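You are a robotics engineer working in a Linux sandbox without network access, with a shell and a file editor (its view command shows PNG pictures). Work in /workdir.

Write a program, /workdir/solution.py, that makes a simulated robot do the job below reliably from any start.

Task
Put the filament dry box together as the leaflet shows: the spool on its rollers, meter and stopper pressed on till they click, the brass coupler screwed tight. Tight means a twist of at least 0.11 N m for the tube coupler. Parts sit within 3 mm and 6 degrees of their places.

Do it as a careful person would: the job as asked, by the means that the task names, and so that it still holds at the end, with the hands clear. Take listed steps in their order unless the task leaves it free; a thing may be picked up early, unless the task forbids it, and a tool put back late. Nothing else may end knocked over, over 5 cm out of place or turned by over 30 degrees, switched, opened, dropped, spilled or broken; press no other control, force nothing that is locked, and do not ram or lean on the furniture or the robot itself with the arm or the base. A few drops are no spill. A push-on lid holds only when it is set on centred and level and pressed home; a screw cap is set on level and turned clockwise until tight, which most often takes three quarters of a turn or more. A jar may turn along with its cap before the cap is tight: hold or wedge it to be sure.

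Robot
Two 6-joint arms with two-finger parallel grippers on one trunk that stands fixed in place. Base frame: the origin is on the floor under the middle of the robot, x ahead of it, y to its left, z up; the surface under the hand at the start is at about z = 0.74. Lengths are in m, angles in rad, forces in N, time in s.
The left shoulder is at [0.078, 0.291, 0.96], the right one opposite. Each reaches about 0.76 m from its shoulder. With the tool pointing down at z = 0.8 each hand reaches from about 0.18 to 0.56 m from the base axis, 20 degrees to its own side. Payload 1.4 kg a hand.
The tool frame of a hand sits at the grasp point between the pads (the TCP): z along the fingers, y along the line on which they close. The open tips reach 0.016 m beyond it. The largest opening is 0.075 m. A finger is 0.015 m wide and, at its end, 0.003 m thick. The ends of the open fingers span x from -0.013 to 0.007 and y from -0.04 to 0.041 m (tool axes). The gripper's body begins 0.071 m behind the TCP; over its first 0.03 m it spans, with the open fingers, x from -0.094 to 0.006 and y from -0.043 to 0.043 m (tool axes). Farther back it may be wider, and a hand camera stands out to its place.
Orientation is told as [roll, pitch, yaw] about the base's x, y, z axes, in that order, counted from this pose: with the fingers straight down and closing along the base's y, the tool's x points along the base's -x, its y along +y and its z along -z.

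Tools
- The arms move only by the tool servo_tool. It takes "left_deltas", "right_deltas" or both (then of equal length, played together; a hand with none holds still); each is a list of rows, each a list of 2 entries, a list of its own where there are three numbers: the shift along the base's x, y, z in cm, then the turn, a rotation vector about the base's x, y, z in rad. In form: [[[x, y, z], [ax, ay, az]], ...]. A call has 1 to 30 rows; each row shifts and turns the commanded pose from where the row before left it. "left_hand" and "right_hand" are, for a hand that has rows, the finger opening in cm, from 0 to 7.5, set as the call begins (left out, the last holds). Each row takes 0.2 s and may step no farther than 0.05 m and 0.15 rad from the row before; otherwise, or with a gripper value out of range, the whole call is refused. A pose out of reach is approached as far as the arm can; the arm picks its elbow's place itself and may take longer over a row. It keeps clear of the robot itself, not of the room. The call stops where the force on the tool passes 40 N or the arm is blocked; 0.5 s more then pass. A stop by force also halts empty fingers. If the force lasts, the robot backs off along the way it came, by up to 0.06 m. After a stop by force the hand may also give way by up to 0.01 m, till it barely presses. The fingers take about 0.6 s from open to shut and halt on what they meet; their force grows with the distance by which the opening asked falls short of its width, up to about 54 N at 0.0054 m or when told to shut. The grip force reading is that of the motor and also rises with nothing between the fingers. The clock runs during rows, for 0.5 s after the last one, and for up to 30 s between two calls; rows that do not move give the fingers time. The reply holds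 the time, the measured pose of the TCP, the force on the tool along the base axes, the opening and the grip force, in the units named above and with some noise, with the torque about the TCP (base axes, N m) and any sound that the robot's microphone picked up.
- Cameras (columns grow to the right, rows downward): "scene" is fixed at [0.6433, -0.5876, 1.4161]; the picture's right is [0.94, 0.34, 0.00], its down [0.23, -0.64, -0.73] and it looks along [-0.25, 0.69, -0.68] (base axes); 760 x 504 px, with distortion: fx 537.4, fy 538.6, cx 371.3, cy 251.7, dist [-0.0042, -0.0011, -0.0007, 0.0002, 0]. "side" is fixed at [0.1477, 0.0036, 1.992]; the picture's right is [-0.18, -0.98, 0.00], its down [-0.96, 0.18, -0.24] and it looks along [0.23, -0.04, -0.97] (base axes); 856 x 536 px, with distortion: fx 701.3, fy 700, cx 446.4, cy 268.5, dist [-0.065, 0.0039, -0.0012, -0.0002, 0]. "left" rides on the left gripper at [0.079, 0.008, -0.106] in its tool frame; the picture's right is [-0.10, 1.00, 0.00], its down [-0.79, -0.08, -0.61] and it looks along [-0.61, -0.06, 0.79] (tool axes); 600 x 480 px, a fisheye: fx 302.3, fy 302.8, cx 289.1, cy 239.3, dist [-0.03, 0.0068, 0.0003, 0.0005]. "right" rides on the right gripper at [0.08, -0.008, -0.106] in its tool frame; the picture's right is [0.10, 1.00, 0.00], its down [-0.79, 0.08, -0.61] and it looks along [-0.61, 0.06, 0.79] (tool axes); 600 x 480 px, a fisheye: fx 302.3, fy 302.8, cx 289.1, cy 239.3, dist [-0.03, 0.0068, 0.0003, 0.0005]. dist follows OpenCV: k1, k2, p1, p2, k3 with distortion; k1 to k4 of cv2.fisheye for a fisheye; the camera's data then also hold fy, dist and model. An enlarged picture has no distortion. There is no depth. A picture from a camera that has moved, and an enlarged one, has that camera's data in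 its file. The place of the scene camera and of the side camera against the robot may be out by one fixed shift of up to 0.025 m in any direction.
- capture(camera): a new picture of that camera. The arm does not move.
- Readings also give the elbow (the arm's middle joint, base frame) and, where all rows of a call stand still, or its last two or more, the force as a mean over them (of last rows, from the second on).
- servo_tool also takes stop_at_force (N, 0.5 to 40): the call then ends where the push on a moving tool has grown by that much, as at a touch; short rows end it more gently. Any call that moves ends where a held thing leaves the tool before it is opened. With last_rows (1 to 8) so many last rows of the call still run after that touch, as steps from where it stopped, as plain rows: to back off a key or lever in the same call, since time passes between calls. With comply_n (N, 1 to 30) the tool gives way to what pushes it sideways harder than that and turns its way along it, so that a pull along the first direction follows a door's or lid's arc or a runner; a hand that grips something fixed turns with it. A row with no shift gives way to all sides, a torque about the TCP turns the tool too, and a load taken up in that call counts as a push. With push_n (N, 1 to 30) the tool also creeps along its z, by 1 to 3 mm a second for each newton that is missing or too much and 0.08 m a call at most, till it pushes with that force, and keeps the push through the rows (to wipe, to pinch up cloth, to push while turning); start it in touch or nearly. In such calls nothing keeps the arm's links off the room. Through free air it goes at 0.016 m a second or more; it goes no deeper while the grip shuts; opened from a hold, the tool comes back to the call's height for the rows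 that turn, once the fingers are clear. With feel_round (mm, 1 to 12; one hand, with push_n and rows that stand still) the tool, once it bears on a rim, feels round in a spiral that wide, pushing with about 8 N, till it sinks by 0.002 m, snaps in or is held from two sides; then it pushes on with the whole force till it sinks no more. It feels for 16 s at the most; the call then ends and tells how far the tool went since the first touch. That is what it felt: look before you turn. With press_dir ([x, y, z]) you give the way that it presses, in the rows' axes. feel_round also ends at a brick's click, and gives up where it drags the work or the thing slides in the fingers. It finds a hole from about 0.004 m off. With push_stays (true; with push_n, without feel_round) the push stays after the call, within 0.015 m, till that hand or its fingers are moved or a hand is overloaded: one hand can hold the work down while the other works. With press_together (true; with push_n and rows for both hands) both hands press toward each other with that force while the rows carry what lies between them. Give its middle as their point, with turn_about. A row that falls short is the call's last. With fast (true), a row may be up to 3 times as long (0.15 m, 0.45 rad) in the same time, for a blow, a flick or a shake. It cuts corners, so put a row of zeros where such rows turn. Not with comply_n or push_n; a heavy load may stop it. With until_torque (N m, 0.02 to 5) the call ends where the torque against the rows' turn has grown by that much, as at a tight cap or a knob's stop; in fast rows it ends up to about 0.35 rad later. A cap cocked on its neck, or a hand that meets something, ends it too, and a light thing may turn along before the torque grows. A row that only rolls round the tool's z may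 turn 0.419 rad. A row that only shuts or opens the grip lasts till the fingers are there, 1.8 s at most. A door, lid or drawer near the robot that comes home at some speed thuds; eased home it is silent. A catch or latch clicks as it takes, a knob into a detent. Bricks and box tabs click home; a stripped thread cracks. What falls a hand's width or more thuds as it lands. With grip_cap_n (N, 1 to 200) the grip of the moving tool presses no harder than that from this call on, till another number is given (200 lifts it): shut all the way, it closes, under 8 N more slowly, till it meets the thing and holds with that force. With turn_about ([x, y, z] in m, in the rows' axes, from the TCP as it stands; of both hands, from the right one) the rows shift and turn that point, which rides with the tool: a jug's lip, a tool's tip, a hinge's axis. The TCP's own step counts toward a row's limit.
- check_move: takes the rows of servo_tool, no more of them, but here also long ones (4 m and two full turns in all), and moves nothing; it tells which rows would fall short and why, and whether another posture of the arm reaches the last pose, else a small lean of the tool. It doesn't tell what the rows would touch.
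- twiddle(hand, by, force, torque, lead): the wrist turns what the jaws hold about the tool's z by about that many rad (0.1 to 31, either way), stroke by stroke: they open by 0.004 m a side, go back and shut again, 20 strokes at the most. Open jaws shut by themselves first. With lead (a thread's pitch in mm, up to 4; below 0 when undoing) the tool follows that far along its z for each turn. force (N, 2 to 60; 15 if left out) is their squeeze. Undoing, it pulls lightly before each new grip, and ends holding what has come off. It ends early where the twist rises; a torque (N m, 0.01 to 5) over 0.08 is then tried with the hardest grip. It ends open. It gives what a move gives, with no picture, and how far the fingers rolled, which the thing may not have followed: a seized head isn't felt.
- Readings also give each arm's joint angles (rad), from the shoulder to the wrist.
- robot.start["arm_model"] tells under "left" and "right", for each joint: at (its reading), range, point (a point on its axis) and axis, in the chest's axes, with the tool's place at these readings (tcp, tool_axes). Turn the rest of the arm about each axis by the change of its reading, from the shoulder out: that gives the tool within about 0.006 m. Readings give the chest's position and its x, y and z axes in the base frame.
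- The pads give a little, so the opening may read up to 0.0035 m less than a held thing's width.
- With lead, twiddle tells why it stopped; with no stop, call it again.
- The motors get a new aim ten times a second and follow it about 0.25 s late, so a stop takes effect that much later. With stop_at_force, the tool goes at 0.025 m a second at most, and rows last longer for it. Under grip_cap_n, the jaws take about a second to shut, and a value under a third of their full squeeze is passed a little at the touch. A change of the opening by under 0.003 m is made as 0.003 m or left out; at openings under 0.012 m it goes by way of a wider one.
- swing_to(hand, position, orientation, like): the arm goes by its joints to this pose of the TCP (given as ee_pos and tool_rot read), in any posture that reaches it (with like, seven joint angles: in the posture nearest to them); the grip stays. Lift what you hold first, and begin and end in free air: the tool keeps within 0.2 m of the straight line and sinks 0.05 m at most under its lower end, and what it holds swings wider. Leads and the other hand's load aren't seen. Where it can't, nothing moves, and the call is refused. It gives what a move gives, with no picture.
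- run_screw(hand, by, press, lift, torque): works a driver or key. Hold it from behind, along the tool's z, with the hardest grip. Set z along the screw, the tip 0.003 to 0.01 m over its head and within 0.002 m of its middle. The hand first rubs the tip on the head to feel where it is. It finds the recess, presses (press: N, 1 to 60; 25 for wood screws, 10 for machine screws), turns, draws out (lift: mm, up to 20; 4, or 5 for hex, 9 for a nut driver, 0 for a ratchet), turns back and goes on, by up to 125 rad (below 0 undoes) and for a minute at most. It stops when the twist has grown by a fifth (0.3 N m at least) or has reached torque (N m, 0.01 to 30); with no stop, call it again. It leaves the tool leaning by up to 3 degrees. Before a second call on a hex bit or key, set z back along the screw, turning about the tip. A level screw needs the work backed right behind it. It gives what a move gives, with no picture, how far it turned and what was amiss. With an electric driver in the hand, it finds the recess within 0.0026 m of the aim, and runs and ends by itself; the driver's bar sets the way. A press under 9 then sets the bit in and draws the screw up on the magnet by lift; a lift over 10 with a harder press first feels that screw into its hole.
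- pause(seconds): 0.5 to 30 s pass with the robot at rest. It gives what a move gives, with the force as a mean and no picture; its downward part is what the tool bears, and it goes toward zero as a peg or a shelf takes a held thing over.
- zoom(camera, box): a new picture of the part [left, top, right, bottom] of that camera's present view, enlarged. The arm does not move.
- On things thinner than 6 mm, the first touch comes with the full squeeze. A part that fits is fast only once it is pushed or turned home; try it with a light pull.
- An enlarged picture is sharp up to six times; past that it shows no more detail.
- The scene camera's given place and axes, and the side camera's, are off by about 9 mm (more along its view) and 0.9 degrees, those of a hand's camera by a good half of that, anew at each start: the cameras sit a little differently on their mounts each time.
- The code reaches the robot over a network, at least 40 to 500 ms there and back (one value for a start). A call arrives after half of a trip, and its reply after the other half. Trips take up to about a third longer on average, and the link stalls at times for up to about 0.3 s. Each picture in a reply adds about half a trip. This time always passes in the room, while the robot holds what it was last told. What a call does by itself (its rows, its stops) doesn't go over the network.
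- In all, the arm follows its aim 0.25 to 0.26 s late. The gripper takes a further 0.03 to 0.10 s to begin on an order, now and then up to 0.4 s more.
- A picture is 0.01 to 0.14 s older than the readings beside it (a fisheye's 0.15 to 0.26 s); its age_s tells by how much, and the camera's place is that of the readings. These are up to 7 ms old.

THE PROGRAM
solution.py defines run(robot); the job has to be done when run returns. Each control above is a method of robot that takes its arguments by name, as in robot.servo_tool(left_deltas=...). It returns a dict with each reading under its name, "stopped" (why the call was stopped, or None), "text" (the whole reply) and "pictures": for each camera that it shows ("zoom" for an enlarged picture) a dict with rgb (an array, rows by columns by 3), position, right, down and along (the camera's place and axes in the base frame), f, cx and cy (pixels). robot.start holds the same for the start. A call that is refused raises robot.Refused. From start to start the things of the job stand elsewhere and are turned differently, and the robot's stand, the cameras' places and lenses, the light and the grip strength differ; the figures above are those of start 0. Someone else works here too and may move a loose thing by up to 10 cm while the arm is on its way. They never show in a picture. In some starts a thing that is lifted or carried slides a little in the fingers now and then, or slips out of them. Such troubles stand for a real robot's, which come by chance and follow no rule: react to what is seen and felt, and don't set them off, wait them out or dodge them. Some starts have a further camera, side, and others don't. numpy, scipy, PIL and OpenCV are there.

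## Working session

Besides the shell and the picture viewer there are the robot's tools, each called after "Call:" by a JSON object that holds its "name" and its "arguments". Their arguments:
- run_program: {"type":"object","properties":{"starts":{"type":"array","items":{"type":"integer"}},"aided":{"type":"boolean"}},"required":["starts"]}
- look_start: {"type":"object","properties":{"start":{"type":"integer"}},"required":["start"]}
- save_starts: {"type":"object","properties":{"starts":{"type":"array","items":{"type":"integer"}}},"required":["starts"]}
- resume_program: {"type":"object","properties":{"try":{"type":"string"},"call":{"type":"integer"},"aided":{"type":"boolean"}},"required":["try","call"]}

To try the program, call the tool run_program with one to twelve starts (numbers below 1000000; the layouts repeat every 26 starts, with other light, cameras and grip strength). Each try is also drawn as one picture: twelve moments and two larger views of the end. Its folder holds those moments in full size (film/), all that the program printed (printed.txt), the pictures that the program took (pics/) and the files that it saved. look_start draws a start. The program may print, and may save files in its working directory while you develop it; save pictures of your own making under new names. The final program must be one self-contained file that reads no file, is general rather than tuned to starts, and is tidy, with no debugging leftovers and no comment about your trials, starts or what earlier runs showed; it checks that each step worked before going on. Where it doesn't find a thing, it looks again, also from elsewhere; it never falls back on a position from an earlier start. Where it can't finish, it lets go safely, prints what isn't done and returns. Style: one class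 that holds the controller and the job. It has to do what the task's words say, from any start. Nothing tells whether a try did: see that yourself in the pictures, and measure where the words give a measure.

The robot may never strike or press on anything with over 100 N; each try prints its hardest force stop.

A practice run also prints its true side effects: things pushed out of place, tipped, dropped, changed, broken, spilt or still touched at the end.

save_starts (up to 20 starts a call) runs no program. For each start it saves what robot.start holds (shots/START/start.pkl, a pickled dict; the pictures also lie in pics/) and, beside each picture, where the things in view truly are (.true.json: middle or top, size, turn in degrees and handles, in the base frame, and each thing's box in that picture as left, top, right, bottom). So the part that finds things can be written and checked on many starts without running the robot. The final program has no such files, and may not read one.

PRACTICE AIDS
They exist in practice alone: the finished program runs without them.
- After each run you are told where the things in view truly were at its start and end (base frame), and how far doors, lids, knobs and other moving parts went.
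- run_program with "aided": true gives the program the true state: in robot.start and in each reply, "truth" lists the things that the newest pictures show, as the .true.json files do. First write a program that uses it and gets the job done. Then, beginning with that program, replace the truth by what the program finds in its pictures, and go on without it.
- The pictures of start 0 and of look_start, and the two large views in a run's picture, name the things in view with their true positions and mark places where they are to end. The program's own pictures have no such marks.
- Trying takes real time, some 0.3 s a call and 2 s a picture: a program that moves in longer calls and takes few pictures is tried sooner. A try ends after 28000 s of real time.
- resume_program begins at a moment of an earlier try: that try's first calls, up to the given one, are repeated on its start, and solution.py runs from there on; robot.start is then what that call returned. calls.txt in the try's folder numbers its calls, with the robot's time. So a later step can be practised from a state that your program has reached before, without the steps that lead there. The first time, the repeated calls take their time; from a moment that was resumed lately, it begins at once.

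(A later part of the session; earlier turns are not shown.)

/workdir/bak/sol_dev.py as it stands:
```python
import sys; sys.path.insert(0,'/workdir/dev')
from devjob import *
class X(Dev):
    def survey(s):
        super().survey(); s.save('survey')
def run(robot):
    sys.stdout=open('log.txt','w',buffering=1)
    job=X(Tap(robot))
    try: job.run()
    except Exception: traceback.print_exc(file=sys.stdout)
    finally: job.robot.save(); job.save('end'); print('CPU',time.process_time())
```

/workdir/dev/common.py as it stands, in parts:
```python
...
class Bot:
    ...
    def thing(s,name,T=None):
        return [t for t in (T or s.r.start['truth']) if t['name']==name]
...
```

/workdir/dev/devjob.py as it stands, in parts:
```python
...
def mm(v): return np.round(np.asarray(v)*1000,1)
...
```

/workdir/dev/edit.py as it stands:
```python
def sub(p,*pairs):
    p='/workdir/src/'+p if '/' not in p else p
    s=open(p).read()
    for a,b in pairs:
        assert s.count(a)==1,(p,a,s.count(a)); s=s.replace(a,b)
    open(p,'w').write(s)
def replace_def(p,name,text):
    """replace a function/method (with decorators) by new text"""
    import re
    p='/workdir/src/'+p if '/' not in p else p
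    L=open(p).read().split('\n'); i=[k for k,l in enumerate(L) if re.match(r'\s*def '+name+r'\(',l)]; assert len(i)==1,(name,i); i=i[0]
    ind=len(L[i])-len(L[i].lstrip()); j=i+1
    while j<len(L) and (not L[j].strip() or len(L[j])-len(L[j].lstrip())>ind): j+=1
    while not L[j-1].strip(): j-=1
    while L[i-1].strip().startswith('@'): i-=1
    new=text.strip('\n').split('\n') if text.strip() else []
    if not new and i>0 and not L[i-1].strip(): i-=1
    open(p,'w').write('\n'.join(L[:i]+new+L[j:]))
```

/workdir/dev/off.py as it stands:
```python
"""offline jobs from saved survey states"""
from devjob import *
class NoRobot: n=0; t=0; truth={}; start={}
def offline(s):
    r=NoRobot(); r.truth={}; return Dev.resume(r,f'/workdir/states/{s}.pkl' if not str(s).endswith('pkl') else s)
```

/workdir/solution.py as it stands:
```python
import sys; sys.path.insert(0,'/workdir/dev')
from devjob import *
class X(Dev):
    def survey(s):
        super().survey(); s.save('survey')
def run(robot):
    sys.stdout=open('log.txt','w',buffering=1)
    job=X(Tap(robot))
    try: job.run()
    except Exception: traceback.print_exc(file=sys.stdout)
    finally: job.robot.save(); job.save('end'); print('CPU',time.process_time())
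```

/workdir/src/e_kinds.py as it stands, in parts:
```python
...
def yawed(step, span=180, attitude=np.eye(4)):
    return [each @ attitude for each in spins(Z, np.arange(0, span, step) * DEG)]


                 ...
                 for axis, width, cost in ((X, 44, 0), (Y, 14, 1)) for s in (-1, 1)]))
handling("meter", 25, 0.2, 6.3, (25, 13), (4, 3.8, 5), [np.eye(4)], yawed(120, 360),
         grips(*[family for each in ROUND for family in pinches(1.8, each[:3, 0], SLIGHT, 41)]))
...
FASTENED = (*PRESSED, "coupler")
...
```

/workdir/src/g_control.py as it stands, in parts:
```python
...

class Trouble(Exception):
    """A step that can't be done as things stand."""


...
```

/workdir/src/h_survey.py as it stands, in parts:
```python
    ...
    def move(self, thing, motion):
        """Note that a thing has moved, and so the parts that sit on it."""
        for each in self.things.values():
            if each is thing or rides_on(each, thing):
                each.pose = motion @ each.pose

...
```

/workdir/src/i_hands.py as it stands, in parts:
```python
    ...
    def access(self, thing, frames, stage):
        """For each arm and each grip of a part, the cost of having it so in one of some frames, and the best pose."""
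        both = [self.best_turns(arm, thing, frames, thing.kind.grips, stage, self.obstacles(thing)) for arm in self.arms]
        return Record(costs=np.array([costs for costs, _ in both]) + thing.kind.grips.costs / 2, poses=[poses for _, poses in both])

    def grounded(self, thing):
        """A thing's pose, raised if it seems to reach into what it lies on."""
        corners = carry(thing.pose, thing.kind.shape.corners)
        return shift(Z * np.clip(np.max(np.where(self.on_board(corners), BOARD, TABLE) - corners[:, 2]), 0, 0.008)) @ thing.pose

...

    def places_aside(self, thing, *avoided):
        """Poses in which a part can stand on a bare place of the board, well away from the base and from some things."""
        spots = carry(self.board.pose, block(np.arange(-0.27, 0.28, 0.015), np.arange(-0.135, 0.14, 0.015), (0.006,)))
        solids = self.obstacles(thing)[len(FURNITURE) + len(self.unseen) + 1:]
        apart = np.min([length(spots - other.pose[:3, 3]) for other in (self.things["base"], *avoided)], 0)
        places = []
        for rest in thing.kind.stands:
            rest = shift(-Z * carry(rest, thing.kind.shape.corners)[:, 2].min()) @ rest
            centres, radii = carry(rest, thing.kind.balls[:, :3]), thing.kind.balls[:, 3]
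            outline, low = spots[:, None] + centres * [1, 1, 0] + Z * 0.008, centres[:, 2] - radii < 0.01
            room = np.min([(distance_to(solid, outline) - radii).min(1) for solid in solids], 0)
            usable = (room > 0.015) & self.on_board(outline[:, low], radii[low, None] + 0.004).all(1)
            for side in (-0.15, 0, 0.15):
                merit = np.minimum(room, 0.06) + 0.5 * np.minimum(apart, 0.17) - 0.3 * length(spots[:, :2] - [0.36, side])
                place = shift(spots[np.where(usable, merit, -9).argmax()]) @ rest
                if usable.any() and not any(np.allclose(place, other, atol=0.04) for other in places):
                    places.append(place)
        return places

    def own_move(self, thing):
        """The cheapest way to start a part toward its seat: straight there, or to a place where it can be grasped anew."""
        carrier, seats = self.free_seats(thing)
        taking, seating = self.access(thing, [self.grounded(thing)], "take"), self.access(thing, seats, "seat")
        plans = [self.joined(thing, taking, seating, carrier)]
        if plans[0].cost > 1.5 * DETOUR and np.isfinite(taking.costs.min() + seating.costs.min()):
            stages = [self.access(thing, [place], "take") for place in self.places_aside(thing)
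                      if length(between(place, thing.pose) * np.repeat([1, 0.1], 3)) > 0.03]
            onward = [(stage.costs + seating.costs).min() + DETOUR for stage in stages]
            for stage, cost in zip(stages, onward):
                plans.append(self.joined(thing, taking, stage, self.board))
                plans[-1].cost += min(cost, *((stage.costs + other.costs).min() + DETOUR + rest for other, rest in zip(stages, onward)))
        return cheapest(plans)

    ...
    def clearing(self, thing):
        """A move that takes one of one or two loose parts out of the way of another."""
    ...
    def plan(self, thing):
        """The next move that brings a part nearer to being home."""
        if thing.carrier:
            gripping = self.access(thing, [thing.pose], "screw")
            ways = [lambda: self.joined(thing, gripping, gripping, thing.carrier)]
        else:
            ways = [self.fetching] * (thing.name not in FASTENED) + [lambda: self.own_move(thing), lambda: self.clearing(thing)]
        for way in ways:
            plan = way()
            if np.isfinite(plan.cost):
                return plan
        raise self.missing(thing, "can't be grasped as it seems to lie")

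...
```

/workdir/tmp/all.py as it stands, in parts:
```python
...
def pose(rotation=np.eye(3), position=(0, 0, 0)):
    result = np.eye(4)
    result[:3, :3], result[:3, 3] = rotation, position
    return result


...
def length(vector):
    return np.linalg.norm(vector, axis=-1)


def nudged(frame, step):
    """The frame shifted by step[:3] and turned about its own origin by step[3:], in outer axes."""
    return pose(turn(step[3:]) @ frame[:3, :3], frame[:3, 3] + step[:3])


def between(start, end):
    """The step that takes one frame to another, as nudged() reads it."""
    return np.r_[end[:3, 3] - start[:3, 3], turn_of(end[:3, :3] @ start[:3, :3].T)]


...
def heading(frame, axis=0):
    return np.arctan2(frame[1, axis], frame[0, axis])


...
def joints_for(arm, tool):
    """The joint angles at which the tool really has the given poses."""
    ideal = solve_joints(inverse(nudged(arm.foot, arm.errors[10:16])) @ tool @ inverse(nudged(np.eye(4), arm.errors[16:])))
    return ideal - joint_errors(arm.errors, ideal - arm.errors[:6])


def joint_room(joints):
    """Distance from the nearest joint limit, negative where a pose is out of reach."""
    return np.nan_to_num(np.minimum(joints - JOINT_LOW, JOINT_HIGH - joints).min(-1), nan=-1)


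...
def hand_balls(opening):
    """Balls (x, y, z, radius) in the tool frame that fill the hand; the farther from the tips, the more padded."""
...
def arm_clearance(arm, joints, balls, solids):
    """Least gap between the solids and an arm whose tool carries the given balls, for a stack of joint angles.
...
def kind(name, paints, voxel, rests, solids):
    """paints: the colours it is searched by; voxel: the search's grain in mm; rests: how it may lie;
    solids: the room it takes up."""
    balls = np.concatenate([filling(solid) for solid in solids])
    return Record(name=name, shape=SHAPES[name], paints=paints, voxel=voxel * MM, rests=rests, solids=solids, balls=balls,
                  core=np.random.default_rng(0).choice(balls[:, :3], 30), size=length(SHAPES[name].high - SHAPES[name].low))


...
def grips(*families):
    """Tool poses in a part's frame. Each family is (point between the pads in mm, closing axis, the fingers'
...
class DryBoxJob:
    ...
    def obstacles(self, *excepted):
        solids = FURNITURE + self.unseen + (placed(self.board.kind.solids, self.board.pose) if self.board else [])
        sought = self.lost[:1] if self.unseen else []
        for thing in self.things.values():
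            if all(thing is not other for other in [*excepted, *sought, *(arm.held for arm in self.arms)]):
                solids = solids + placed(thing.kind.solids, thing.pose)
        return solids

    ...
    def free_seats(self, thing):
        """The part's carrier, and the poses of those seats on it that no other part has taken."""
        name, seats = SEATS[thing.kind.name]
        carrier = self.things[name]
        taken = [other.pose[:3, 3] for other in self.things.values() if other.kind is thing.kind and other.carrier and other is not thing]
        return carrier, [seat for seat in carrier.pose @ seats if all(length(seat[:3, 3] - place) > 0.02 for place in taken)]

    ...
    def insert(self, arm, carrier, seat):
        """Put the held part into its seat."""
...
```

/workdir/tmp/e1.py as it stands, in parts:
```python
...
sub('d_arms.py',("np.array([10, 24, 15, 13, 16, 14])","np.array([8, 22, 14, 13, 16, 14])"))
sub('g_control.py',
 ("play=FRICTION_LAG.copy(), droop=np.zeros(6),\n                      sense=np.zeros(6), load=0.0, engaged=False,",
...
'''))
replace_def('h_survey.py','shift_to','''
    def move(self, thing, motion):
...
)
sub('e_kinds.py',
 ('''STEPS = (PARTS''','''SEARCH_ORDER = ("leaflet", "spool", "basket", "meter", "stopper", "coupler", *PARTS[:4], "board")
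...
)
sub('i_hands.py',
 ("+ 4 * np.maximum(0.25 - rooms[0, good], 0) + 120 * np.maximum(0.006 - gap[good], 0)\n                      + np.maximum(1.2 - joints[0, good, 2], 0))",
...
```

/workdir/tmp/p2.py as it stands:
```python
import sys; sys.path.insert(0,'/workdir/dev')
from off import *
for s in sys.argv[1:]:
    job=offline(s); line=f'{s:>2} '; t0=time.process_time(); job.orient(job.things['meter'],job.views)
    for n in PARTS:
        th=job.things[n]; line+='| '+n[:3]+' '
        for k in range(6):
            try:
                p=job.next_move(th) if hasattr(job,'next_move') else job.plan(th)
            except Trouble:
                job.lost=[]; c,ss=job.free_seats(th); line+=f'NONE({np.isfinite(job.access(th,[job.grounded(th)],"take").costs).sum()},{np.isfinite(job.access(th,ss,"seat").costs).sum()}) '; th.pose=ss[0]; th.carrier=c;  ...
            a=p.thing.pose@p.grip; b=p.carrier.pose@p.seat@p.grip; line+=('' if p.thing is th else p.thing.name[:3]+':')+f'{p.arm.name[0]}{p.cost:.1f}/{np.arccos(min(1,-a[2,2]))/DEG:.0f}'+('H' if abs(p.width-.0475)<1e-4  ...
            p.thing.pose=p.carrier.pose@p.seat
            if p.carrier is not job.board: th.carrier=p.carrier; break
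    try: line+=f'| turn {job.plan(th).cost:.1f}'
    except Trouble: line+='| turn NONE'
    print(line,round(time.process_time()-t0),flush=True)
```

```bash
cd /workdir && sed -i "s/super().survey(); s.save('survey')/r=super().survey(); s.save('survey'); return r/" solution.py && cp solution.py bak/sol_dev.py && cat solution.py | head -6; (python3 tmp/p2.py 11 15 17 > tmp/p2a.txt &  python3 tmp/p2.py 18 19 20 > tmp/p2b.txt; wait); cat tmp/p2a.txt tmp/p2b.txt
```

```text
import sys; sys.path.insert(0,'/workdir/dev')
from devjob import *
class X(Dev):
    def survey(s):
        r=super().survey(); s.save('survey'); return r
def run(robot):
11 | rol r1.2/31 | rol r0.8/31 | car l0.3/20 | car r6.6/7 r4.1/50 r0.5/20 | spo r0.7/5 | hoo l1.9/50 | sto l1.4/33 | met r1.0/36 | cou l1.2/17 | turn 4.7 15
15 | rol spo:r0.3/1 r0.3/5 | rol r0.7/12 | car l0.7/30 | car l0.3/10 | spo l0.1/5 | hoo l0.9/35 | sto l0.5/20 | met r0.8/8 | cou l5.7/29 l1.7/50 | turn 3.1 48
17 | rol r1.0/25 | rol r0.3/4 | car r0.4/19 | car r0.4/16 | spo r0.0/1 | hoo r0.5/24 | sto r0.2/2 | met l2.3/3 r0.2/0 | cou r0.7/12 | turn 2.4 16
18 | rol r0.1/10 | rol r0.5/16 | car l0.0/0 | car l0.5/10 | spo r0.1/4 | hoo l0.7/28 | sto l0.7/18 | met l0.2/2 | cou l0.8/23 | turn 4.6 15
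19 | rol r0.8/12 | rol r0.1/1 | car r0.1/10 | car r1.8/39 | spo r0.0/2 | hoo l1.0/35 | sto l0.3/11 | met NONE(6,133) | cou l0.5/2 | turn 2.7 26
20 | rol sto:r2.7/8 r0.8/9 | rol r0.1/10 | car r0.0/1 | car l1.5/30 | spo r0.1/8 | hoo r1.9/50 | sto r1.9/30 | met r3.3/10 r0.5/20 | cou r0.5/9 | turn 3.3 22
```

Call:
{"name": "run_program", "arguments": {"starts": [11,15,17,18,24,20], "aided": true}}

```text
start 11: the program ran to its end; ended at 881 s after 451 calls; force stops 0; side effects: none; picture: runs/028_start11/film.png
truly, at the start (base frame, m): roller base middle [0.536, 0.006, 0.76], turned -85.0 degrees; spool roller middle [0.469, -0.174, 0.756], turned -164.0 degrees; desiccant cartridge middle [0.335, -0.005, 0.775], turned 146.0 degrees; spool roller middle [0.551, -0.318, 0.75], turned -119.0 degrees; desiccant cartridge middle [0.284, 0.133, 0.751], turned 44.0 degrees; sample spool middle [0.537, -0.19, 0.809], turned -91.0 degrees; clear hood middle [0.492, 0.217, 0.829], turned -1.0 degrees; humidity meter middle [0.301, -0.083, 0.752], turned 133.0 degrees; outlet stopper middle [0.296, -0.181, 0.748], turned -84.0 degrees; tube coupler middle [0.377, 0.293, 0.755], turned -80.0 degrees; roller rest middle [0.381, -0.181, 0.752], turned -91.0 degrees; dry box kit board middle [0.462, 0.012, 0.743], turned -91.0 degrees; spool cradle middle [0.537, -0.19, 0.753], turned -91.0 degrees; folded blue t-shirt middle [0.455, 0.445, 0.771], turned -89.0 degrees; folded blue t-shirt middle [0.465, 0.449, 0.75], turned -91.0 degrees
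truly, at the end (base frame, m): roller base middle [0.539, 0.005, 0.76], turned -85.0 degrees; spool roller middle [0.536, 0.041, 0.768], turned -85.0 degrees; desiccant cartridge middle [0.533, 0.083, 0.783], turned -86.0 degrees; spool roller middle [0.541, -0.031, 0.768], turned -85.0 degrees; desiccant cartridge middle [0.546, -0.071, 0.783], turned 95.0 degrees; sample spool middle [0.355, 0.045, 0.806], turned 88.0 degrees; clear hood middle [0.493, 0.217, 0.829], turned -1.0 degrees; humidity meter middle [0.301, -0.082, 0.752], turned 133.0 degrees; outlet stopper middle [0.296, -0.181, 0.748], turned -84.0 degrees; tube coupler middle [0.378, 0.293, 0.755], turned -80.0 degrees; folded blue t-shirt middle [0.455, 0.445, 0.771], turned -89.0 degrees; blue t-shirt middle [0.488, -0.499, 0.777], its own corners (two of the hem, then the upper outer ends) [[0.464, -0.528, 0.745], [0.475, -0.469, 0.745], [0.458, -0.41, 0.745], [0.534, -0.545, 0.745]], the middle of its top edge [0.502, -0.472, 0.804], 19% lying open; folded blue t-shirt middle [0.465, 0.449, 0.75], turned -91.0 degrees; shirt basket middle [0.48, -0.49, 0.77], turned -90.0 degrees; roller rest middle [0.381, -0.181, 0.752], turned -91.0 degrees

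start 15: the program ran to its end; ended at 773 s after 437 calls; force stops 0; side effects: none; picture: runs/028_start15/film.png
truly, at the start (base frame, m): roller base middle [0.44, 0.0, 0.76], turned -90.0 degrees; spool roller middle [0.441, -0.323, 0.75], turned -63.0 degrees; desiccant cartridge middle [0.534, 0.032, 0.775], turned -9.0 degrees; spool roller middle [0.351, -0.333, 0.75], turned 102.0 degrees; desiccant cartridge middle [0.343, -0.105, 0.775], turned 134.0 degrees; sample spool middle [0.49, -0.2, 0.809], turned -90.0 degrees; clear hood middle [0.478, 0.206, 0.829], turned -6.0 degrees; humidity meter middle [0.246, 0.175, 0.752], turned -99.0 degrees; outlet stopper middle [0.267, 0.098, 0.754], turned 20.0 degrees; tube coupler middle [0.391, 0.294, 0.752], turned -23.0 degrees; roller rest middle [0.334, -0.195, 0.752], turned -90.0 degrees; dry box kit board middle [0.41, 0.0, 0.743], turned -90.0 degrees; spool cradle middle [0.49, -0.2, 0.753], turned -90.0 degrees; folded blue t-shirt middle [0.405, 0.445, 0.771], turned -89.0 degrees; folded blue t-shirt middle [0.415, 0.449, 0.75], turned -91.0 degrees; dry box leaflet middle [0.718, 0.007, 0.873], turned -92.0 degrees
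truly, at the end (base frame, m): roller base middle [0.429, 0.018, 0.76], turned -90.0 degrees; spool roller middle [0.428, 0.054, 0.768], turned 90.0 degrees; desiccant cartridge middle [0.429, 0.096, 0.783], turned 91.0 degrees; spool roller middle [0.429, -0.018, 0.768], turned -90.0 degrees; desiccant cartridge middle [0.43, -0.06, 0.783], turned 91.0 degrees; sample spool middle [0.305, -0.01, 0.806], turned -120.0 degrees; clear hood middle [0.478, 0.207, 0.829], turned -5.0 degrees; humidity meter middle [0.245, 0.176, 0.751], turned -99.0 degrees; outlet stopper middle [0.261, 0.103, 0.754], turned 21.0 degrees; tube coupler middle [0.391, 0.295, 0.752], turned -23.0 degrees; folded blue t-shirt middle [0.405, 0.445, 0.771], turned -89.0 degrees; blue t-shirt middle [0.438, -0.499, 0.777], its own corners (two of the hem, then the upper outer ends) [[0.414, -0.528, 0.745], [0.425, -0.469, 0.745], [0.408, -0.41, 0.745], [0.484, -0.545, 0.745]], the middle of its top edge [0.452, -0.472, 0.804], 19% lying open; folded blue t-shirt middle [0.415, 0.449, 0.75], turned -91.0 degrees; shirt basket middle [0.43, -0.49, 0.77], turned -90.0 degrees; roller rest middle [0.337, -0.19, 0.752], turned -90.0 degrees; spool cradle middle [0.49, -0.199, 0.753], turned -90.0 degrees
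/workdir/dev/devjob.py:87: RuntimeWarning: invalid value encountered in arccos
  thing=plan.thing; t=thing.pose@plan.grip; s.log('TAKE',thing.name,plan.arm.name,f'cost {plan.cost:.2f} width {plan.width*1000:.0f} tilt {np.arccos(-t[2,2])/DEG:.0f} to {plan.carrier.name}'); super().grasp(plan)

start 17: the program ran to its end; ended at 1760 s after 550 calls; force stops 0; side effects: none; picture: runs/028_start17/film.png
truly, at the start (base frame, m): roller base middle [0.446, -0.18, 0.76], turned -88.0 degrees; spool roller middle [0.422, -0.342, 0.756], turned 164.0 degrees; desiccant cartridge middle [0.25, -0.246, 0.772], turned -54.0 degrees; spool roller middle [0.376, -0.48, 0.753], turned 15.0 degrees; desiccant cartridge middle [0.538, -0.094, 0.775], turned -155.0 degrees; sample spool middle [0.504, -0.378, 0.809], turned -88.0 degrees; clear hood middle [0.433, 0.025, 0.829], turned 2.0 degrees; humidity meter middle [0.254, 0.059, 0.753], turned -87.0 degrees; outlet stopper middle [0.273, -0.125, 0.754], turned -75.0 degrees; tube coupler middle [0.505, -0.043, 0.755], turned 76.0 degrees; roller rest middle [0.348, -0.378, 0.752], turned -88.0 degrees; dry box kit board middle [0.416, -0.181, 0.743], turned -88.0 degrees; spool cradle middle [0.504, -0.378, 0.753], turned -88.0 degrees; folded blue t-shirt middle [0.405, 0.295, 0.771], turned -89.0 degrees; folded blue t-shirt middle [0.415, 0.3, 0.75], turned -91.0 degrees
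truly, at the end (base frame, m): roller base middle [0.446, -0.182, 0.76], turned -88.0 degrees; spool roller middle [0.447, -0.218, 0.768], turned -88.0 degrees; desiccant cartridge middle [0.444, -0.103, 0.783], turned -88.0 degrees; spool roller middle [0.446, -0.146, 0.768], turned 92.0 degrees; desiccant cartridge middle [0.449, -0.26, 0.783], turned 93.0 degrees; sample spool middle [0.504, -0.378, 0.809], turned -88.0 degrees; clear hood middle [0.433, 0.025, 0.829], turned 2.0 degrees; humidity meter middle [0.253, 0.059, 0.753], turned -86.0 degrees; outlet stopper middle [0.273, -0.125, 0.754], turned -75.0 degrees; tube coupler middle [0.505, -0.043, 0.755], turned 76.0 degrees; roller rest middle [0.348, -0.378, 0.752], turned -88.0 degrees; blue t-shirt middle [0.438, -0.649, 0.777], its own corners (two of the hem, then the upper outer ends) [[0.414, -0.678, 0.745], [0.425, -0.619, 0.745], [0.408, -0.56, 0.745], [0.484, -0.695, 0.745]], the middle of its top edge [0.452, -0.622, 0.804], 19% lying open; shirt basket middle [0.43, -0.64, 0.77], turned -90.0 degrees; folded blue t-shirt middle [0.405, 0.295, 0.771], turned -89.0 degrees; folded blue t-shirt middle [0.415, 0.3, 0.75], turned -91.0 degrees; spool cradle middle [0.504, -0.378, 0.753], turned -88.0 degrees

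start 18: the program ran to its end; ended at 583 s after 289 calls; force stops 0; side effects: none; picture: runs/028_start18/film.png
truly, at the start (base frame, m): roller base middle [0.402, 0.027, 0.76], turned 175.0 degrees; spool roller middle [0.351, -0.209, 0.756], turned -4.0 degrees; desiccant cartridge middle [0.261, -0.117, 0.775], turned 136.0 degrees; spool roller middle [0.235, -0.319, 0.754], turned -3.0 degrees; desiccant cartridge middle [0.246, 0.076, 0.775], turned 35.0 degrees; sample spool middle [0.423, -0.366, 0.8], turned 85.0 degrees; clear hood middle [0.376, 0.171, 0.829], turned -2.0 degrees; humidity meter middle [0.222, 0.158, 0.754], turned 165.0 degrees; outlet stopper middle [0.433, 0.237, 0.754], turned -61.0 degrees; tube coupler middle [0.222, 0.231, 0.755], turned 73.0 degrees; dry box kit board middle [0.345, -0.034, 0.743], turned -92.0 degrees; roller rest middle [0.264, -0.226, 0.752], turned -92.0 degrees; spool cradle middle [0.42, -0.236, 0.753], turned -92.0 degrees; folded blue t-shirt middle [0.355, 0.395, 0.771], turned -89.0 degrees; folded blue t-shirt middle [0.365, 0.399, 0.75], turned -91.0 degrees; dry box leaflet middle [0.678, -0.029, 0.873], turned -82.0 degrees
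truly, at the end (base frame, m): roller base middle [0.402, 0.027, 0.76], turned 175.0 degrees; spool roller middle [0.367, 0.031, 0.768], turned -5.0 degrees; desiccant cartridge middle [0.325, 0.034, 0.783], turned -5.0 degrees; spool roller middle [0.439, 0.024, 0.768], turned -5.0 degrees; desiccant cartridge middle [0.479, 0.019, 0.783], turned -5.0 degrees; sample spool middle [0.423, -0.366, 0.8], turned 85.0 degrees; clear hood middle [0.376, 0.171, 0.829], turned -2.0 degrees; humidity meter middle [0.222, 0.158, 0.754], turned 165.0 degrees; outlet stopper middle [0.433, 0.237, 0.754], turned -61.0 degrees; tube coupler middle [0.222, 0.231, 0.755], turned 73.0 degrees; dry box kit board middle [0.345, -0.034, 0.743], turned -92.0 degrees; blue t-shirt middle [0.388, -0.553, 0.776], its own corners (two of the hem, then the upper outer ends) [[0.364, -0.581, 0.745], [0.375, -0.522, 0.745], [0.359, -0.463, 0.745], [0.433, -0.598, 0.745]], the middle of its top edge [0.402, -0.526, 0.804], 19% lying open; spool cradle middle [0.42, -0.236, 0.753], turned -92.0 degrees; roller rest middle [0.264, -0.226, 0.752], turned -92.0 degrees; shirt basket middle [0.38, -0.543, 0.77], turned -91.0 degrees; dry box leaflet middle [0.678, -0.029, 0.873], turned -82.0 degrees

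start 24: the program ran to its end; ended at 597 s after 378 calls; force stops 0; side effects: none; picture: runs/028_start24/film.png
truly, at the start (base frame, m): roller base middle [0.486, -0.096, 0.76], turned -89.0 degrees; spool roller middle [0.349, -0.379, 0.754], turned -11.0 degrees; desiccant cartridge middle [0.583, -0.195, 0.775], turned -86.0 degrees; spool roller middle [0.456, -0.325, 0.756], turned 98.0 degrees; desiccant cartridge middle [0.378, -0.149, 0.775], turned 7.0 degrees; sample spool middle [0.538, -0.295, 0.809], turned -89.0 degrees; clear hood middle [0.515, 0.112, 0.829], turned 160.0 degrees; humidity meter middle [0.594, -0.077, 0.754], turned -95.0 degrees; outlet stopper middle [0.361, 0.102, 0.754], turned -73.0 degrees; tube coupler middle [0.293, 0.119, 0.752], turned 135.0 degrees; roller rest middle [0.382, -0.292, 0.752], turned -89.0 degrees; dry box kit board middle [0.456, -0.096, 0.743], turned -89.0 degrees; spool cradle middle [0.538, -0.295, 0.753], turned -89.0 degrees; folded blue t-shirt middle [0.455, 0.345, 0.771], turned -89.0 degrees; folded blue t-shirt middle [0.465, 0.349, 0.75], turned -91.0 degrees
truly, at the end (base frame, m): roller base middle [0.487, -0.095, 0.76], turned -88.0 degrees; spool roller middle [0.486, -0.058, 0.768], turned -88.0 degrees; desiccant cartridge middle [0.334, -0.127, 0.775], turned -2.0 degrees; spool roller middle [0.49, -0.13, 0.768], turned 92.0 degrees; desiccant cartridge middle [0.491, -0.172, 0.783], turned -88.0 degrees; sample spool middle [0.538, -0.295, 0.809], turned -89.0 degrees; clear hood middle [0.515, 0.112, 0.829], turned 160.0 degrees; humidity meter middle [0.337, -0.041, 0.754], turned -2.0 degrees; outlet stopper middle [0.362, 0.102, 0.754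], turned -73.0 degrees; tube coupler middle [0.293, 0.119, 0.752], turned 136.0 degrees; dry box kit board middle [0.456, -0.096, 0.743], turned -89.0 degrees; roller rest middle [0.382, -0.292, 0.752], turned -89.0 degrees; spool cradle middle [0.538, -0.295, 0.753], turned -89.0 degrees; folded blue t-shirt middle [0.455, 0.345, 0.771], turned -89.0 degrees; folded blue t-shirt middle [0.465, 0.349, 0.75], turned -91.0 degrees; dry box leaflet middle [0.762, -0.111, 0.873], turned -97.0 degrees

start 20: the program ran to its end; ended at 576 s after 292 calls; force stops 0; side effects: none; picture: runs/028_start20/film.png
truly, at the start (base frame, m): roller base middle [0.48, -0.106, 0.76], turned -92.0 degrees; spool roller middle [0.369, -0.269, 0.759], turned -92.0 degrees; desiccant cartridge middle [0.35, 0.109, 0.775], turned -103.0 degrees; spool roller middle [0.354, -0.333, 0.758], turned 1.0 degrees; desiccant cartridge middle [0.362, -0.065, 0.775], turned 97.0 degrees; sample spool middle [0.511, -0.415, 0.802], turned 126.0 degrees; clear hood middle [0.512, 0.091, 0.829], turned 3.0 degrees; humidity meter middle [0.591, -0.175, 0.754], turned 176.0 degrees; outlet stopper middle [0.282, 0.002, 0.748], turned -91.0 degrees; tube coupler middle [0.323, 0.037, 0.755], turned 88.0 degrees; roller rest middle [0.368, -0.298, 0.752], turned -92.0 degrees; dry box kit board middle [0.45, -0.106, 0.743], turned -92.0 degrees; folded blue t-shirt middle [0.455, 0.345, 0.771], turned -89.0 degrees; blue t-shirt middle [0.488, -0.602, 0.776], its own corners (two of the hem, then the upper outer ends) [[0.464, -0.63, 0.745], [0.475, -0.571, 0.745], [0.459, -0.512, 0.745], [0.534, -0.647, 0.745]], the middle of its top edge [0.502, -0.576, 0.804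], 19% lying open; shirt basket middle [0.48, -0.591, 0.77], turned -90.0 degrees; folded blue t-shirt middle [0.465, 0.349, 0.75], turned -91.0 degrees
truly, at the end (base frame, m): roller base middle [0.481, -0.107, 0.76], turned -92.0 degrees; spool roller middle [0.482, -0.071, 0.768], turned -92.0 degrees; desiccant cartridge middle [0.484, -0.03, 0.783], turned -92.0 degrees; spool roller middle [0.479, -0.143, 0.768], turned -91.0 degrees; desiccant cartridge middle [0.48, -0.185, 0.783], turned 88.0 degrees; sample spool middle [0.61, -0.117, 0.767], turned -82.0 degrees; clear hood middle [0.512, 0.091, 0.829], turned 3.0 degrees; humidity meter middle [0.322, -0.162, 0.754], turned -120.0 degrees; outlet stopper middle [0.282, 0.002, 0.748], turned -91.0 degrees; tube coupler middle [0.323, 0.037, 0.755], turned 88.0 degrees; blue t-shirt middle [0.488, -0.602, 0.776], its own corners (two of the hem, then the upper outer ends) [[0.464, -0.63, 0.745], [0.475, -0.571, 0.745], [0.459, -0.512, 0.745], [0.534, -0.647, 0.745]], the middle of its top edge [0.502, -0.576, 0.804], 19% lying open; roller rest middle [0.364, -0.294, 0.752], turned -100.0 degrees; shirt basket middle [0.48, -0.592, 0.77], turned -90.0 degrees; folded blue t-shirt middle [0.455, 0.345, 0.771], turned -89.0 degrees; folded blue t-shirt middle [0.465, 0.349, 0.75], turned -91.0 degrees; spool cradle middle [0.526, -0.291, 0.753], turned -96.0 degrees
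```

```bash
cd /workdir; for s in 11 15 17 18 20 24; do echo "== $s"; grep -E "TAKE|Trying|PLACED|FIND|INSPECT|Giving|Not done|MOVED|Traceback|Error" runs/028_start$s/log.txt | cut -c1-120 | awk 'NR<=40' | tail -28; done
```

```text
== 11
[222 399s] TAKE cartridge 2 right cost 0.46 width 22 tilt 19 to base
[261 461s] PLACED cartridge 2 [([-78.2, 0.8, 37.5], -1.0, 0), ([77.3, 0.3, 37.5], 180.0, 0)]
[261 461s] INSPECT ['roller 1', 'roller 2', 'cartridge 1', 'cartridge 2']
[270 480s] TAKE spool right cost 1.01 width 44 tilt 14 to base
Trying again: the spool can't be set down from this grasp.
[292 544s] TAKE spool left cost 0.73 width 44 tilt 2 to base
[302 579s]   MOVED spool to [379.  28. 810.] from [[366.0, 39.0, 808.0]]
Trying again: the left hand met something.
[305 582s]   MOVED spool to [358.  33. 806.] from [[379.0, 28.0, 810.0]]
[306 585s] TAKE spool left cost 0.73 width 44 tilt 2 to base
Trying again: the spool is not where it was.
[308 595s] FIND spool [350.5  46.8 807.6]
[316 610s] TAKE spool left cost 0.74 width 44 tilt 6 to base
Trying again: the spool can't be set down from this grasp.
[333 646s] TAKE spool left cost 0.73 width 44 tilt 4 to base
Trying again: the spool can't be set down from this grasp.
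[354 686s] TAKE spool left cost 0.73 width 44 tilt 2 to base
Trying again: the spool can't be set down from this grasp.
[371 723s] TAKE spool left cost 0.73 width 44 tilt 4 to base
Trying again: the spool can't be set down from this grasp.
[389 759s] TAKE spool left cost 0.73 width 44 tilt 3 to base
Trying again: the spool can't be set down from this grasp.
[408 796s] TAKE spool left cost 0.73 width 44 tilt 3 to base
Trying again: the spool can't be set down from this grasp.
[428 834s] TAKE spool left cost 0.73 width 44 tilt 4 to base
Trying again: the spool can't be set down from this grasp.
Giving up: the spool could not be fitted.
Not done: spool, hood, stopper, meter, coupler.
== 15
[185 323s] TAKE spool right cost 0.08 width 44 tilt 3 to base
[210 379s]   MOVED base to [440.  12. 760.] from [[440.0, 1.0, 760.0]]
Trying again: the right arm doesn't reach there.
[250 433s]   MOVED base to [429.  18. 760.] from [[437.0, 16.0, 760.0]]
[259 453s]   MOVED spool to [ 297. -163.  810.] from [[297.0, -169.0, 811.0]]
[260 453s] TAKE spool right cost 0.40 width 44 tilt 7 to base
[261 457s]   MOVED spool to [ 291. -163.  809.] from [[297.0, -163.0, 810.0]]
Trying again: the spool can't be set down from this grasp.
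[279 489s] TAKE spool right cost 0.37 width 44 tilt 4 to base
Trying again: the spool can't be set down from this grasp.
[301 528s]   MOVED spool to [298.  13. 806.] from [[299.0, -145.0, 811.0]]
Trying again: the spool did not stay where it was put.
[302 528s] FIND spool [ 301.9 -153.1  812.6]
[303 532s]   MOVED spool to [294.  92. 806.] from [[298.0, 13.0, 806.0]]
[321 574s] TAKE spool left cost 0.30 width 44 tilt 0 to base
Trying again: the spool can't be set down from this grasp.
[339 610s] TAKE spool left cost 0.30 width 44 tilt 2 to base
Trying again: the spool can't be set down from this grasp.
[359 642s] TAKE spool left cost 0.30 width 44 tilt 2 to base
Trying again: the spool can't be set down from this grasp.
[377 671s] TAKE spool left cost 0.30 width 44 tilt 1 to base
Trying again: the spool can't be set down from this grasp.
[397 703s] TAKE spool left cost 0.30 width 44 tilt 0 to base
Trying again: the spool can't be set down from this grasp.
[417 735s] TAKE spool left cost 0.30 width 44 tilt nan to base
Trying again: the spool can't be set down from this grasp.
Giving up: the spool could not be fitted.
Not done: spool, hood, stopper, meter, coupler.
== 17
[112 243s] TAKE cartridge 1 right cost 0.39 width 50 tilt 19 to base
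[152 304s] PLACED cartridge 1 [([58.1, -198.1, 26.5], 34.0, 9), ([78.1, 0.3, 37.5], 181.0, 0)]
[152 304s] TAKE cartridge 2 right cost 0.38 width 50 tilt 17 to base
[200 370s] INSPECT ['cartridge 2']
[203 376s] PLACED cartridge 2 [([-79.0, 0.8, 37.5], 0.0, 0), ([78.1, 0.3, 37.5], 181.0, 0)]
[203 376s] INSPECT ['roller 1', 'roller 2', 'cartridge 1', 'cartridge 2']
[216 403s] FIND cartridge 1 [ 437.6 -238.4  767.3]
Trying again: the cartridge 1 was not found.
[260 566s] FIND cartridge 1 [ 437.6 -238.4  767.3]
Trying again: the cartridge 1 was not found.
[303 745s] FIND cartridge 1 [ 437.6 -238.4  767.3]
Trying again: the cartridge 1 was not found.
[346 926s] FIND cartridge 1 [ 437.6 -238.4  767.3]
Trying again: the cartridge 1 was not found.
[388 1092s] FIND cartridge 1 [ 437.6 -238.4  767.3]
Trying again: the cartridge 1 was not found.
[433 1276s] FIND cartridge 1 [ 437.6 -238.4  767.3]
Trying again: the cartridge 1 was not found.
[479 1455s] FIND cartridge 1 [ 437.6 -238.4  767.3]
Trying again: the roller 1 can't be grasped as it seems to lie.
[523 1630s] FIND roller 1 [ 434.8 -204.7  763.1]
Trying again: the roller 1 can't be grasped as it seems to lie.
[532 1679s] FIND roller 1 [ 441.5 -222.8  767.9]
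Trying again: the roller 1 can't be grasped as it seems to lie.
[540 1706s] FIND roller 1 [ 441.1 -222.5  769.6]
Trying again: the roller 1 can't be grasped as it seems to lie.
Giving up: the roller 1 could not be fitted.
Not done: roller 1, roller 2, cartridge 1, spool, hood, stopper, meter, coupler.
== 18
[38 93s] TAKE roller 1 right cost 0.18 width 16 tilt 10 to base
[79 175s] PLACED roller 1 [([36.2, -0.8, 22.5], -180.0, 11), ([136.2, 359.2, 8.5], -178.0, 10)]
[79 175s] TAKE roller 2 right cost 0.52 width 16 tilt 15 to base
[119 228s] PLACED roller 2 [([36.2, -0.8, 22.5], -180.0, 11), ([-36.1, -0.1, 22.5], -180.0, 11)]
[119 228s] TAKE cartridge 1 left cost 0.00 width 22 tilt 1 to base
[157 293s] PLACED cartridge 1 [([77.3, -0.3, 37.5], -180.0, 0), ([159.7, -35.2, 29.5], -140.0, 0)]
[157 293s] TAKE cartridge 2 left cost 0.92 width 22 tilt 10 to base
[203 351s] PLACED cartridge 2 [([77.3, -0.3, 37.5], -180.0, 0), ([-77.4, 1.3, 37.5], -180.0, 0)]
[203 351s] INSPECT ['roller 1', 'roller 2', 'cartridge 1', 'cartridge 2']
[214 373s] FIND roller 2 [457.8  30.5 769.1]
[224 402s] PLACED roller 1 [([35.2, -0.9, 22.5], -180.0, 11), ([-37.1, -0.2, 22.5], -180.0, 11)]
Trying again: the roller 2 can't be grasped as it seems to lie.
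[224 402s] FIND roller 2 [370.7  33.4 767.2]
Trying again: the roller 2 can't be grasped as it seems to lie.
[232 421s] FIND roller 2 [441.9  28.6 773.6]
[240 443s] INSPECT ['roller 2']
[249 470s] FIND roller 2 [442.9  27.1 767.9]
[260 499s] INSPECT ['roller 2']
[270 531s] FIND roller 2 [443.1  28.3 768.8]
Trying again: the roller 2 can't be grasped as it seems to lie.
[281 565s] FIND roller 2 [371.3  33.4 768.7]
Traceback (most recent call last):
ValueError: Non-positive determinant (left-handed or null coordinate frame) in rotation matrix 1: [[ 9.7 -3.  -3.3]
== 20
[40 103s] TAKE roller 1 right cost 0.81 width 16 tilt 13 to base
[69 171s] PLACED roller 1 [([166.8, -105.2, 13.5], 1.0, 11), ([36.0, -0.7, 22.5], 1.0, 11)]
[69 171s] TAKE roller 2 right cost 0.34 width 16 tilt 9 to base
[104 226s] PLACED roller 2 [([-36.0, 0.7, 22.5], 0.0, 14), ([36.0, -0.7, 22.5], 1.0, 11)]
[104 226s] TAKE cartridge 1 right cost 0.00 width 22 tilt 2 to base
[134 271s] PLACED cartridge 1 [([-210.3, -137.4, 29.5], -11.0, 0), ([79.0, 0.8, 37.5], 180.0, 0)]
[134 271s] TAKE cartridge 2 left cost 1.50 width 22 tilt 30 to base
[171 343s] PLACED cartridge 2 [([-77.1, 0.3, 37.5], 1.0, 0), ([78.0, 0.7, 37.5], 180.0, 0)]
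[171 343s] INSPECT ['roller 1', 'roller 2', 'cartridge 1', 'cartridge 2']
[179 358s] TAKE meter right cost 0.58 width 41 tilt 21 to board
[199 406s] TAKE spool right cost 0.10 width 44 tilt 10 to base
Trying again: the right arm was stopped (out of reach).
Trying again: no clear way for the right arm.
Trying again: no clear way for the right arm.
Trying again: no clear way for the right arm.
Trying again: no clear way for the right arm.
Trying again: no clear way for the right arm.
Trying again: no clear way for the right arm.
Trying again: no clear way for the right arm.
Trying again: no clear way for the right arm.
Giving up: the spool could not be fitted.
[291 574s]   MOVED spool to [ 610. -117.  767.] from [[522.0, -115.0, 829.0]]
Not done: spool, hood, stopper, meter, coupler.
== 24
[42 112s] TAKE meter right cost 1.14 width 41 tilt 30 to board
[62 178s] TAKE roller 1 right cost 0.90 width 16 tilt 30 to base
[114 243s] PLACED roller 1 [([281.5, -142.9, 8.5], 78.0, 8), ([36.0, 0.4, 22.5], 180.0, 11)]
[114 243s] TAKE roller 2 right cost 0.58 width 16 tilt 15 to base
[158 303s] PLACED roller 2 [([-36.0, 0.6, 22.5], 0.0, 11), ([36.0, 1.4, 22.5], 180.0, 11)]
[158 303s] TAKE cartridge 1 right cost 0.06 width 22 tilt 10 to base
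[219 384s] PLACED cartridge 1 [([102.3, 91.5, 29.5], 2.0, 0), ([77.1, 0.3, 37.5], -1.0, 0)]
[219 384s] TAKE cartridge 2 right cost 0.83 width 22 tilt 20 to base
Trying again: the base doesn't take the cartridge 2.
[370 578s] FIND base [477.7 -77.9 747.3]
Traceback (most recent call last):
IndexError: list index out of range
```

```bash
cd /workdir && python3 - <<'EOF'
import sys; sys.path.insert(0,'/workdir/dev')
from edit import *
sub('h_survey.py',("each.pose = motion @ each.pose","each.pose = nudged(np.eye(4), between(np.eye(4), motion @ each.pose))"))
EOF
cat > tmp/d2.py <<'EOF'
import sys; sys.path.insert(0,'/workdir/dev')
from off import *
job=offline(19); th=job.things['meter']; print(mm(th.pose[:3,3]))
tk=job.access(th,[job.grounded(th)],'take')
for a,k in np.argwhere(np.isfinite(tk.costs)):
    T=tk.poses[a][k]@th.kind.grips.tools[k]; print(a,k,tk.costs[a,k].round(2),T[:3,2].round(2).tolist(),T[:3,0].round(2).tolist(),joints_for(job.arms[a],T).round(2).tolist())
for p in job.places_aside(th):
    st=job.access(th,[p],'take'); print(mm(p[:3,3]),heading(p)/DEG,(st.costs+tk.costs).min())
EOF
python3 tmp/d2.py; rm -f runs/027*/pics/* runs/028*/pics/*; df -h /workdir | tail -1
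```

```text
[ 209.6 -307.2  755.1]
[ 244.2 -108.5  754.5] 0.0 inf
[244.4  26.5 754.5] 0.0 inf
[ 244.2 -108.5  754.5] 119.99999999999999 inf
[244.4  26.5 754.5] 119.99999999999999 inf
[ 244.2 -108.5  754.5] -120.00000000000001 inf
[244.4  26.5 754.5] -120.00000000000001 inf
/dev/vda        252G  4.3G   77G   6% /
```

```bash
cd /workdir && cat > tmp/d2.py <<'EOF'
import sys; sys.path.insert(0,'/workdir/dev')
from off import *
job=offline(19); th=job.things['meter']; print(mm(th.pose[:3,3]))
for n in PARTS[:7]:
    t=job.things[n]; c,ss=job.free_seats(t); t.pose=ss[0]; t.carrier=c
tk=job.access(th,[job.grounded(th)],'take')
for a,k in np.argwhere(np.isfinite(tk.costs)):
    T=tk.poses[a][k]@th.kind.grips.tools[k]; print(a,k,tk.costs[a,k].round(2),T[:3,2].round(2).tolist(),T[:3,0].round(2).tolist(),joints_for(job.arms[a],T).round(2).tolist())
for p in job.places_aside(th):
    st=job.access(th,[p],'take'); print(mm(p[:3,3]),round(heading(p)/DEG),(st.costs+tk.costs).min())
arm=job.arms[1]; T=job.grounded(th)@th.kind.grips.tools; q=joints_for(arm,T); ok=joint_room(q)>0.06; print(ok.sum())
g=arm_clearance(arm,q[ok],hand_balls(0.061),job.obstacles(th)); g2=arm_clearance(arm,q[ok],hand_balls(0.061),[]); print(mm(np.sort(g)[-20:]),mm(np.sort(g2)[-20:]))
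EOF
python3 tmp/d2.py
```

```text
[ 209.6 -307.2  755.1]
1 44 0.27 [-0.4, 0.26, -0.88] [-0.84, 0.28, 0.47] [-0.23, 0.58, 2.28, 0.79, 0.13, 0.05]
1 53 0.24 [-0.44, 0.15, -0.89] [-0.88, 0.15, 0.46] [-0.14, 0.57, 2.27, 0.8, 0.06, -0.0]
1 62 0.22 [-0.45, 0.04, -0.89] [-0.89, 0.02, 0.45] [-0.04, 0.57, 2.27, 0.8, -0.01, -0.05]
1 71 0.22 [-0.44, -0.07, -0.89] [-0.89, -0.11, 0.45] [0.06, 0.57, 2.27, 0.79, -0.08, -0.1]
1 80 0.23 [-0.42, -0.18, -0.89] [-0.86, -0.24, 0.46] [0.15, 0.56, 2.29, 0.78, -0.14, -0.14]
1 89 0.77 [-0.38, -0.29, -0.88] [-0.81, -0.37, 0.47] [0.25, 0.56, 2.31, 0.76, -0.21, -0.19]
[ 244.2 -108.5  754.5] 0 inf
[244.4  26.5 754.5] 0 inf
[349.7 161.3 754.1] 0 inf
[ 244.2 -108.5  754.5] 120 inf
[244.4  26.5 754.5] 120 inf
[349.7 161.3 754.1] 120 inf
[ 244.2 -108.5  754.5] -120 inf
[244.4  26.5 754.5] -120 inf
[349.7 161.3 754.1] -120 inf
74
[-10.3 -10.3  -9.9  -9.7  -9.1  -9.1  -8.   -7.   -6.8  -5.4  -3.8  -1.8  -0.8   1.8   3.2   7.6   9.4  10.2  11.2  12.4] [-10.3  -9.9  -9.7  -9.1  -8.   -7.   -6.8  -5.6  -5.4  -3.8   0.5   4.7   9.1  11.   13.9  16.7  18.3  19.3  20.2  20.5]
```

View /workdir/shots/19/pics/000_scene.png

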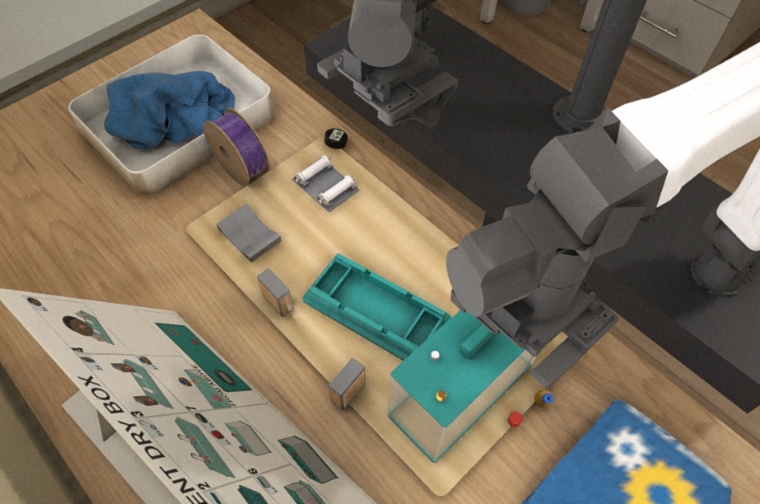

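```bash
cd /workdir && python3 - <<'EOF'
import sys; sys.path.insert(0,'/workdir/dev')
from edit import *
sub('i_hands.py',
 ("def places_aside(self, thing, *avoided):","def places_aside(self, thing, *avoided, targets=HANDY):"),
 ('''"""Poses in which a part can stand on a bare place of the board, well away from the base and from some things."""''',
  '''"""Poses in which a part can stand on bare places of the board, near some targets but away from some things."""'''),
 ('''            for side in (-0.15, 0, 0.15):
                merit = np.minimum(room, 0.06) + 0.5 * np.minimum(apart, 0.17) - 0.3 * length(spots[:, :2] - [0.36, side])
''','''            for target in targets:
                merit = np.minimum(room, 0.06) + 0.5 * np.minimum(apart, 0.17) - 0.1 * len(targets) * length(spots[:, :2] - target)
'''),
 ("def own_move(self, thing):","def own_move(self, thing, targets=HANDY):"),
 ("for place in self.places_aside(thing)\n","for place in self.places_aside(thing, targets=targets)\n"),
 ('''            ways = [self.fetching] * (thing.name not in FASTENED) + [lambda: self.own_move(thing), lambda: self.clearing(thing)]
''','''            ways = [self.fetching] * (thing.name not in FASTENED)
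            ways += [lambda: self.own_move(thing), lambda: self.clearing(thing), lambda: self.own_move(thing, ALL_OVER)]
'''),
)
sub('g_control.py',('''

class Trouble(Exception):''','''HANDY = list(itertools.product([0.36], (-0.15, 0, 0.15)))                      # near these places parts are put aside
ALL_OVER = list(itertools.product((0.28, 0.42), np.arange(-0.4, 0.3, 0.1)))    # and near these if that is of no use


class Trouble(Exception):'''))
sub('e_kinds.py',("[np.eye(4)], yawed(120, 360),","[np.eye(4)], yawed(60, 360),"))
EOF
sed -n 14,22p src/g_control.py; python3 tmp/p2.py 19 3 14
```

```text
LIKELY = 0.55                                              # least score of a thing that is searched for
SURE, CLEAR = 0.22, 0.45                                   # shares of edges found: the least that counts, a good one
GLIMPSE = 0.1                                              # a view with less of a thing's edges can't tell that it is gone
HOVER = 0.003                                              # a part is last lined up this far over the rim of its seat
HANDY = list(itertools.product([0.36], (-0.15, 0, 0.15)))                      # near these places parts are put aside
ALL_OVER = list(itertools.product((0.28, 0.42), np.arange(-0.4, 0.3, 0.1)))    # and near these if that is of no use


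class Trouble(Exception):
19 | rol r0.8/12 | rol r0.1/1 | car r0.1/10 | car r1.8/39 | spo r0.0/2 | hoo l1.0/35 | sto l0.3/11 | met NONE(6,133) | cou l0.5/2 | turn 2.7 40
 3 | rol r0.6/24 | rol spo:r4.2/7H r1.3/31 | car l0.0/1 | car l2.6/31 | spo l0.1/5 | hoo l1.2/45 | sto l0.9/29 | met r2.9/29 l0.3/10 | cou l1.8/17 | turn 6.5 24
14 | rol r0.2/10 | rol r0.3/17 | car l0.0/1 | car r0.7/31 | spo r0.1/1 | hoo l0.7/33 | sto l1.2/23 | met l2.4/8 l0.2/10 | cou l0.9/22 | turn 5.0 21
```

```bash
cd /workdir && cat > tmp/d2.py <<'EOF'
import sys; sys.path.insert(0,'/workdir/dev')
from off import *
job=offline(19); th=job.things['meter']; print(mm(th.pose[:3,3]),th.pose[:3,2]*100)
for n in PARTS[:7]:
    t=job.things[n]; c,ss=job.free_seats(t); t.pose=ss[0]; t.carrier=c
tk=job.access(th,[job.grounded(th)],'take'); se=job.access(th,job.free_seats(th)[1],'seat')
for p in job.places_aside(th,targets=ALL_OVER):
    st=job.access(th,[p],'take'); a=(st.costs+tk.costs).min()
    if np.isfinite(a) or abs(heading(p))<.01: print(mm(p[:3,3]),round(heading(p)/DEG),a,(st.costs+se.costs).min(),np.isfinite(st.costs).sum(1))
print(job.own_move(th,ALL_OVER).cost)
EOF
python3 tmp/d2.py
```

```text
[ 209.6 -307.2  755.1] [-22.9  -1.5  97.3]
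[ 363.8 -303.7  754.3] 0 inf 0.25059034551221215 [  0 134]
[ 274.1 -153.6  754.5] 0 inf 0.25059034551221215 [25 76]
[ 274.2 -108.6  754.5] 0 inf 0.3146475906242244 [25 47]
[259.4  -3.5 754.4] 0 inf 1.6247692654258143 [29 24]
[274.6 101.4 754.3] 0 inf 1.9613404841745752 [13  6]
[274.7 191.4 754.3] 0 inf 0.8640724005911657 [60 11]
[ 424.1 -168.8  754. ] 0 inf 0.7534326967005521 [ 0 25]
[484.4  26.  753.7] 0 inf 2.0100421235288426 [8 0]
[454.7 146.1 753.8] 0 inf 0.8640724005911657 [47  0]
[424.7 191.2 753.8] 0 inf 0.8640724005911657 [76  3]
inf
```

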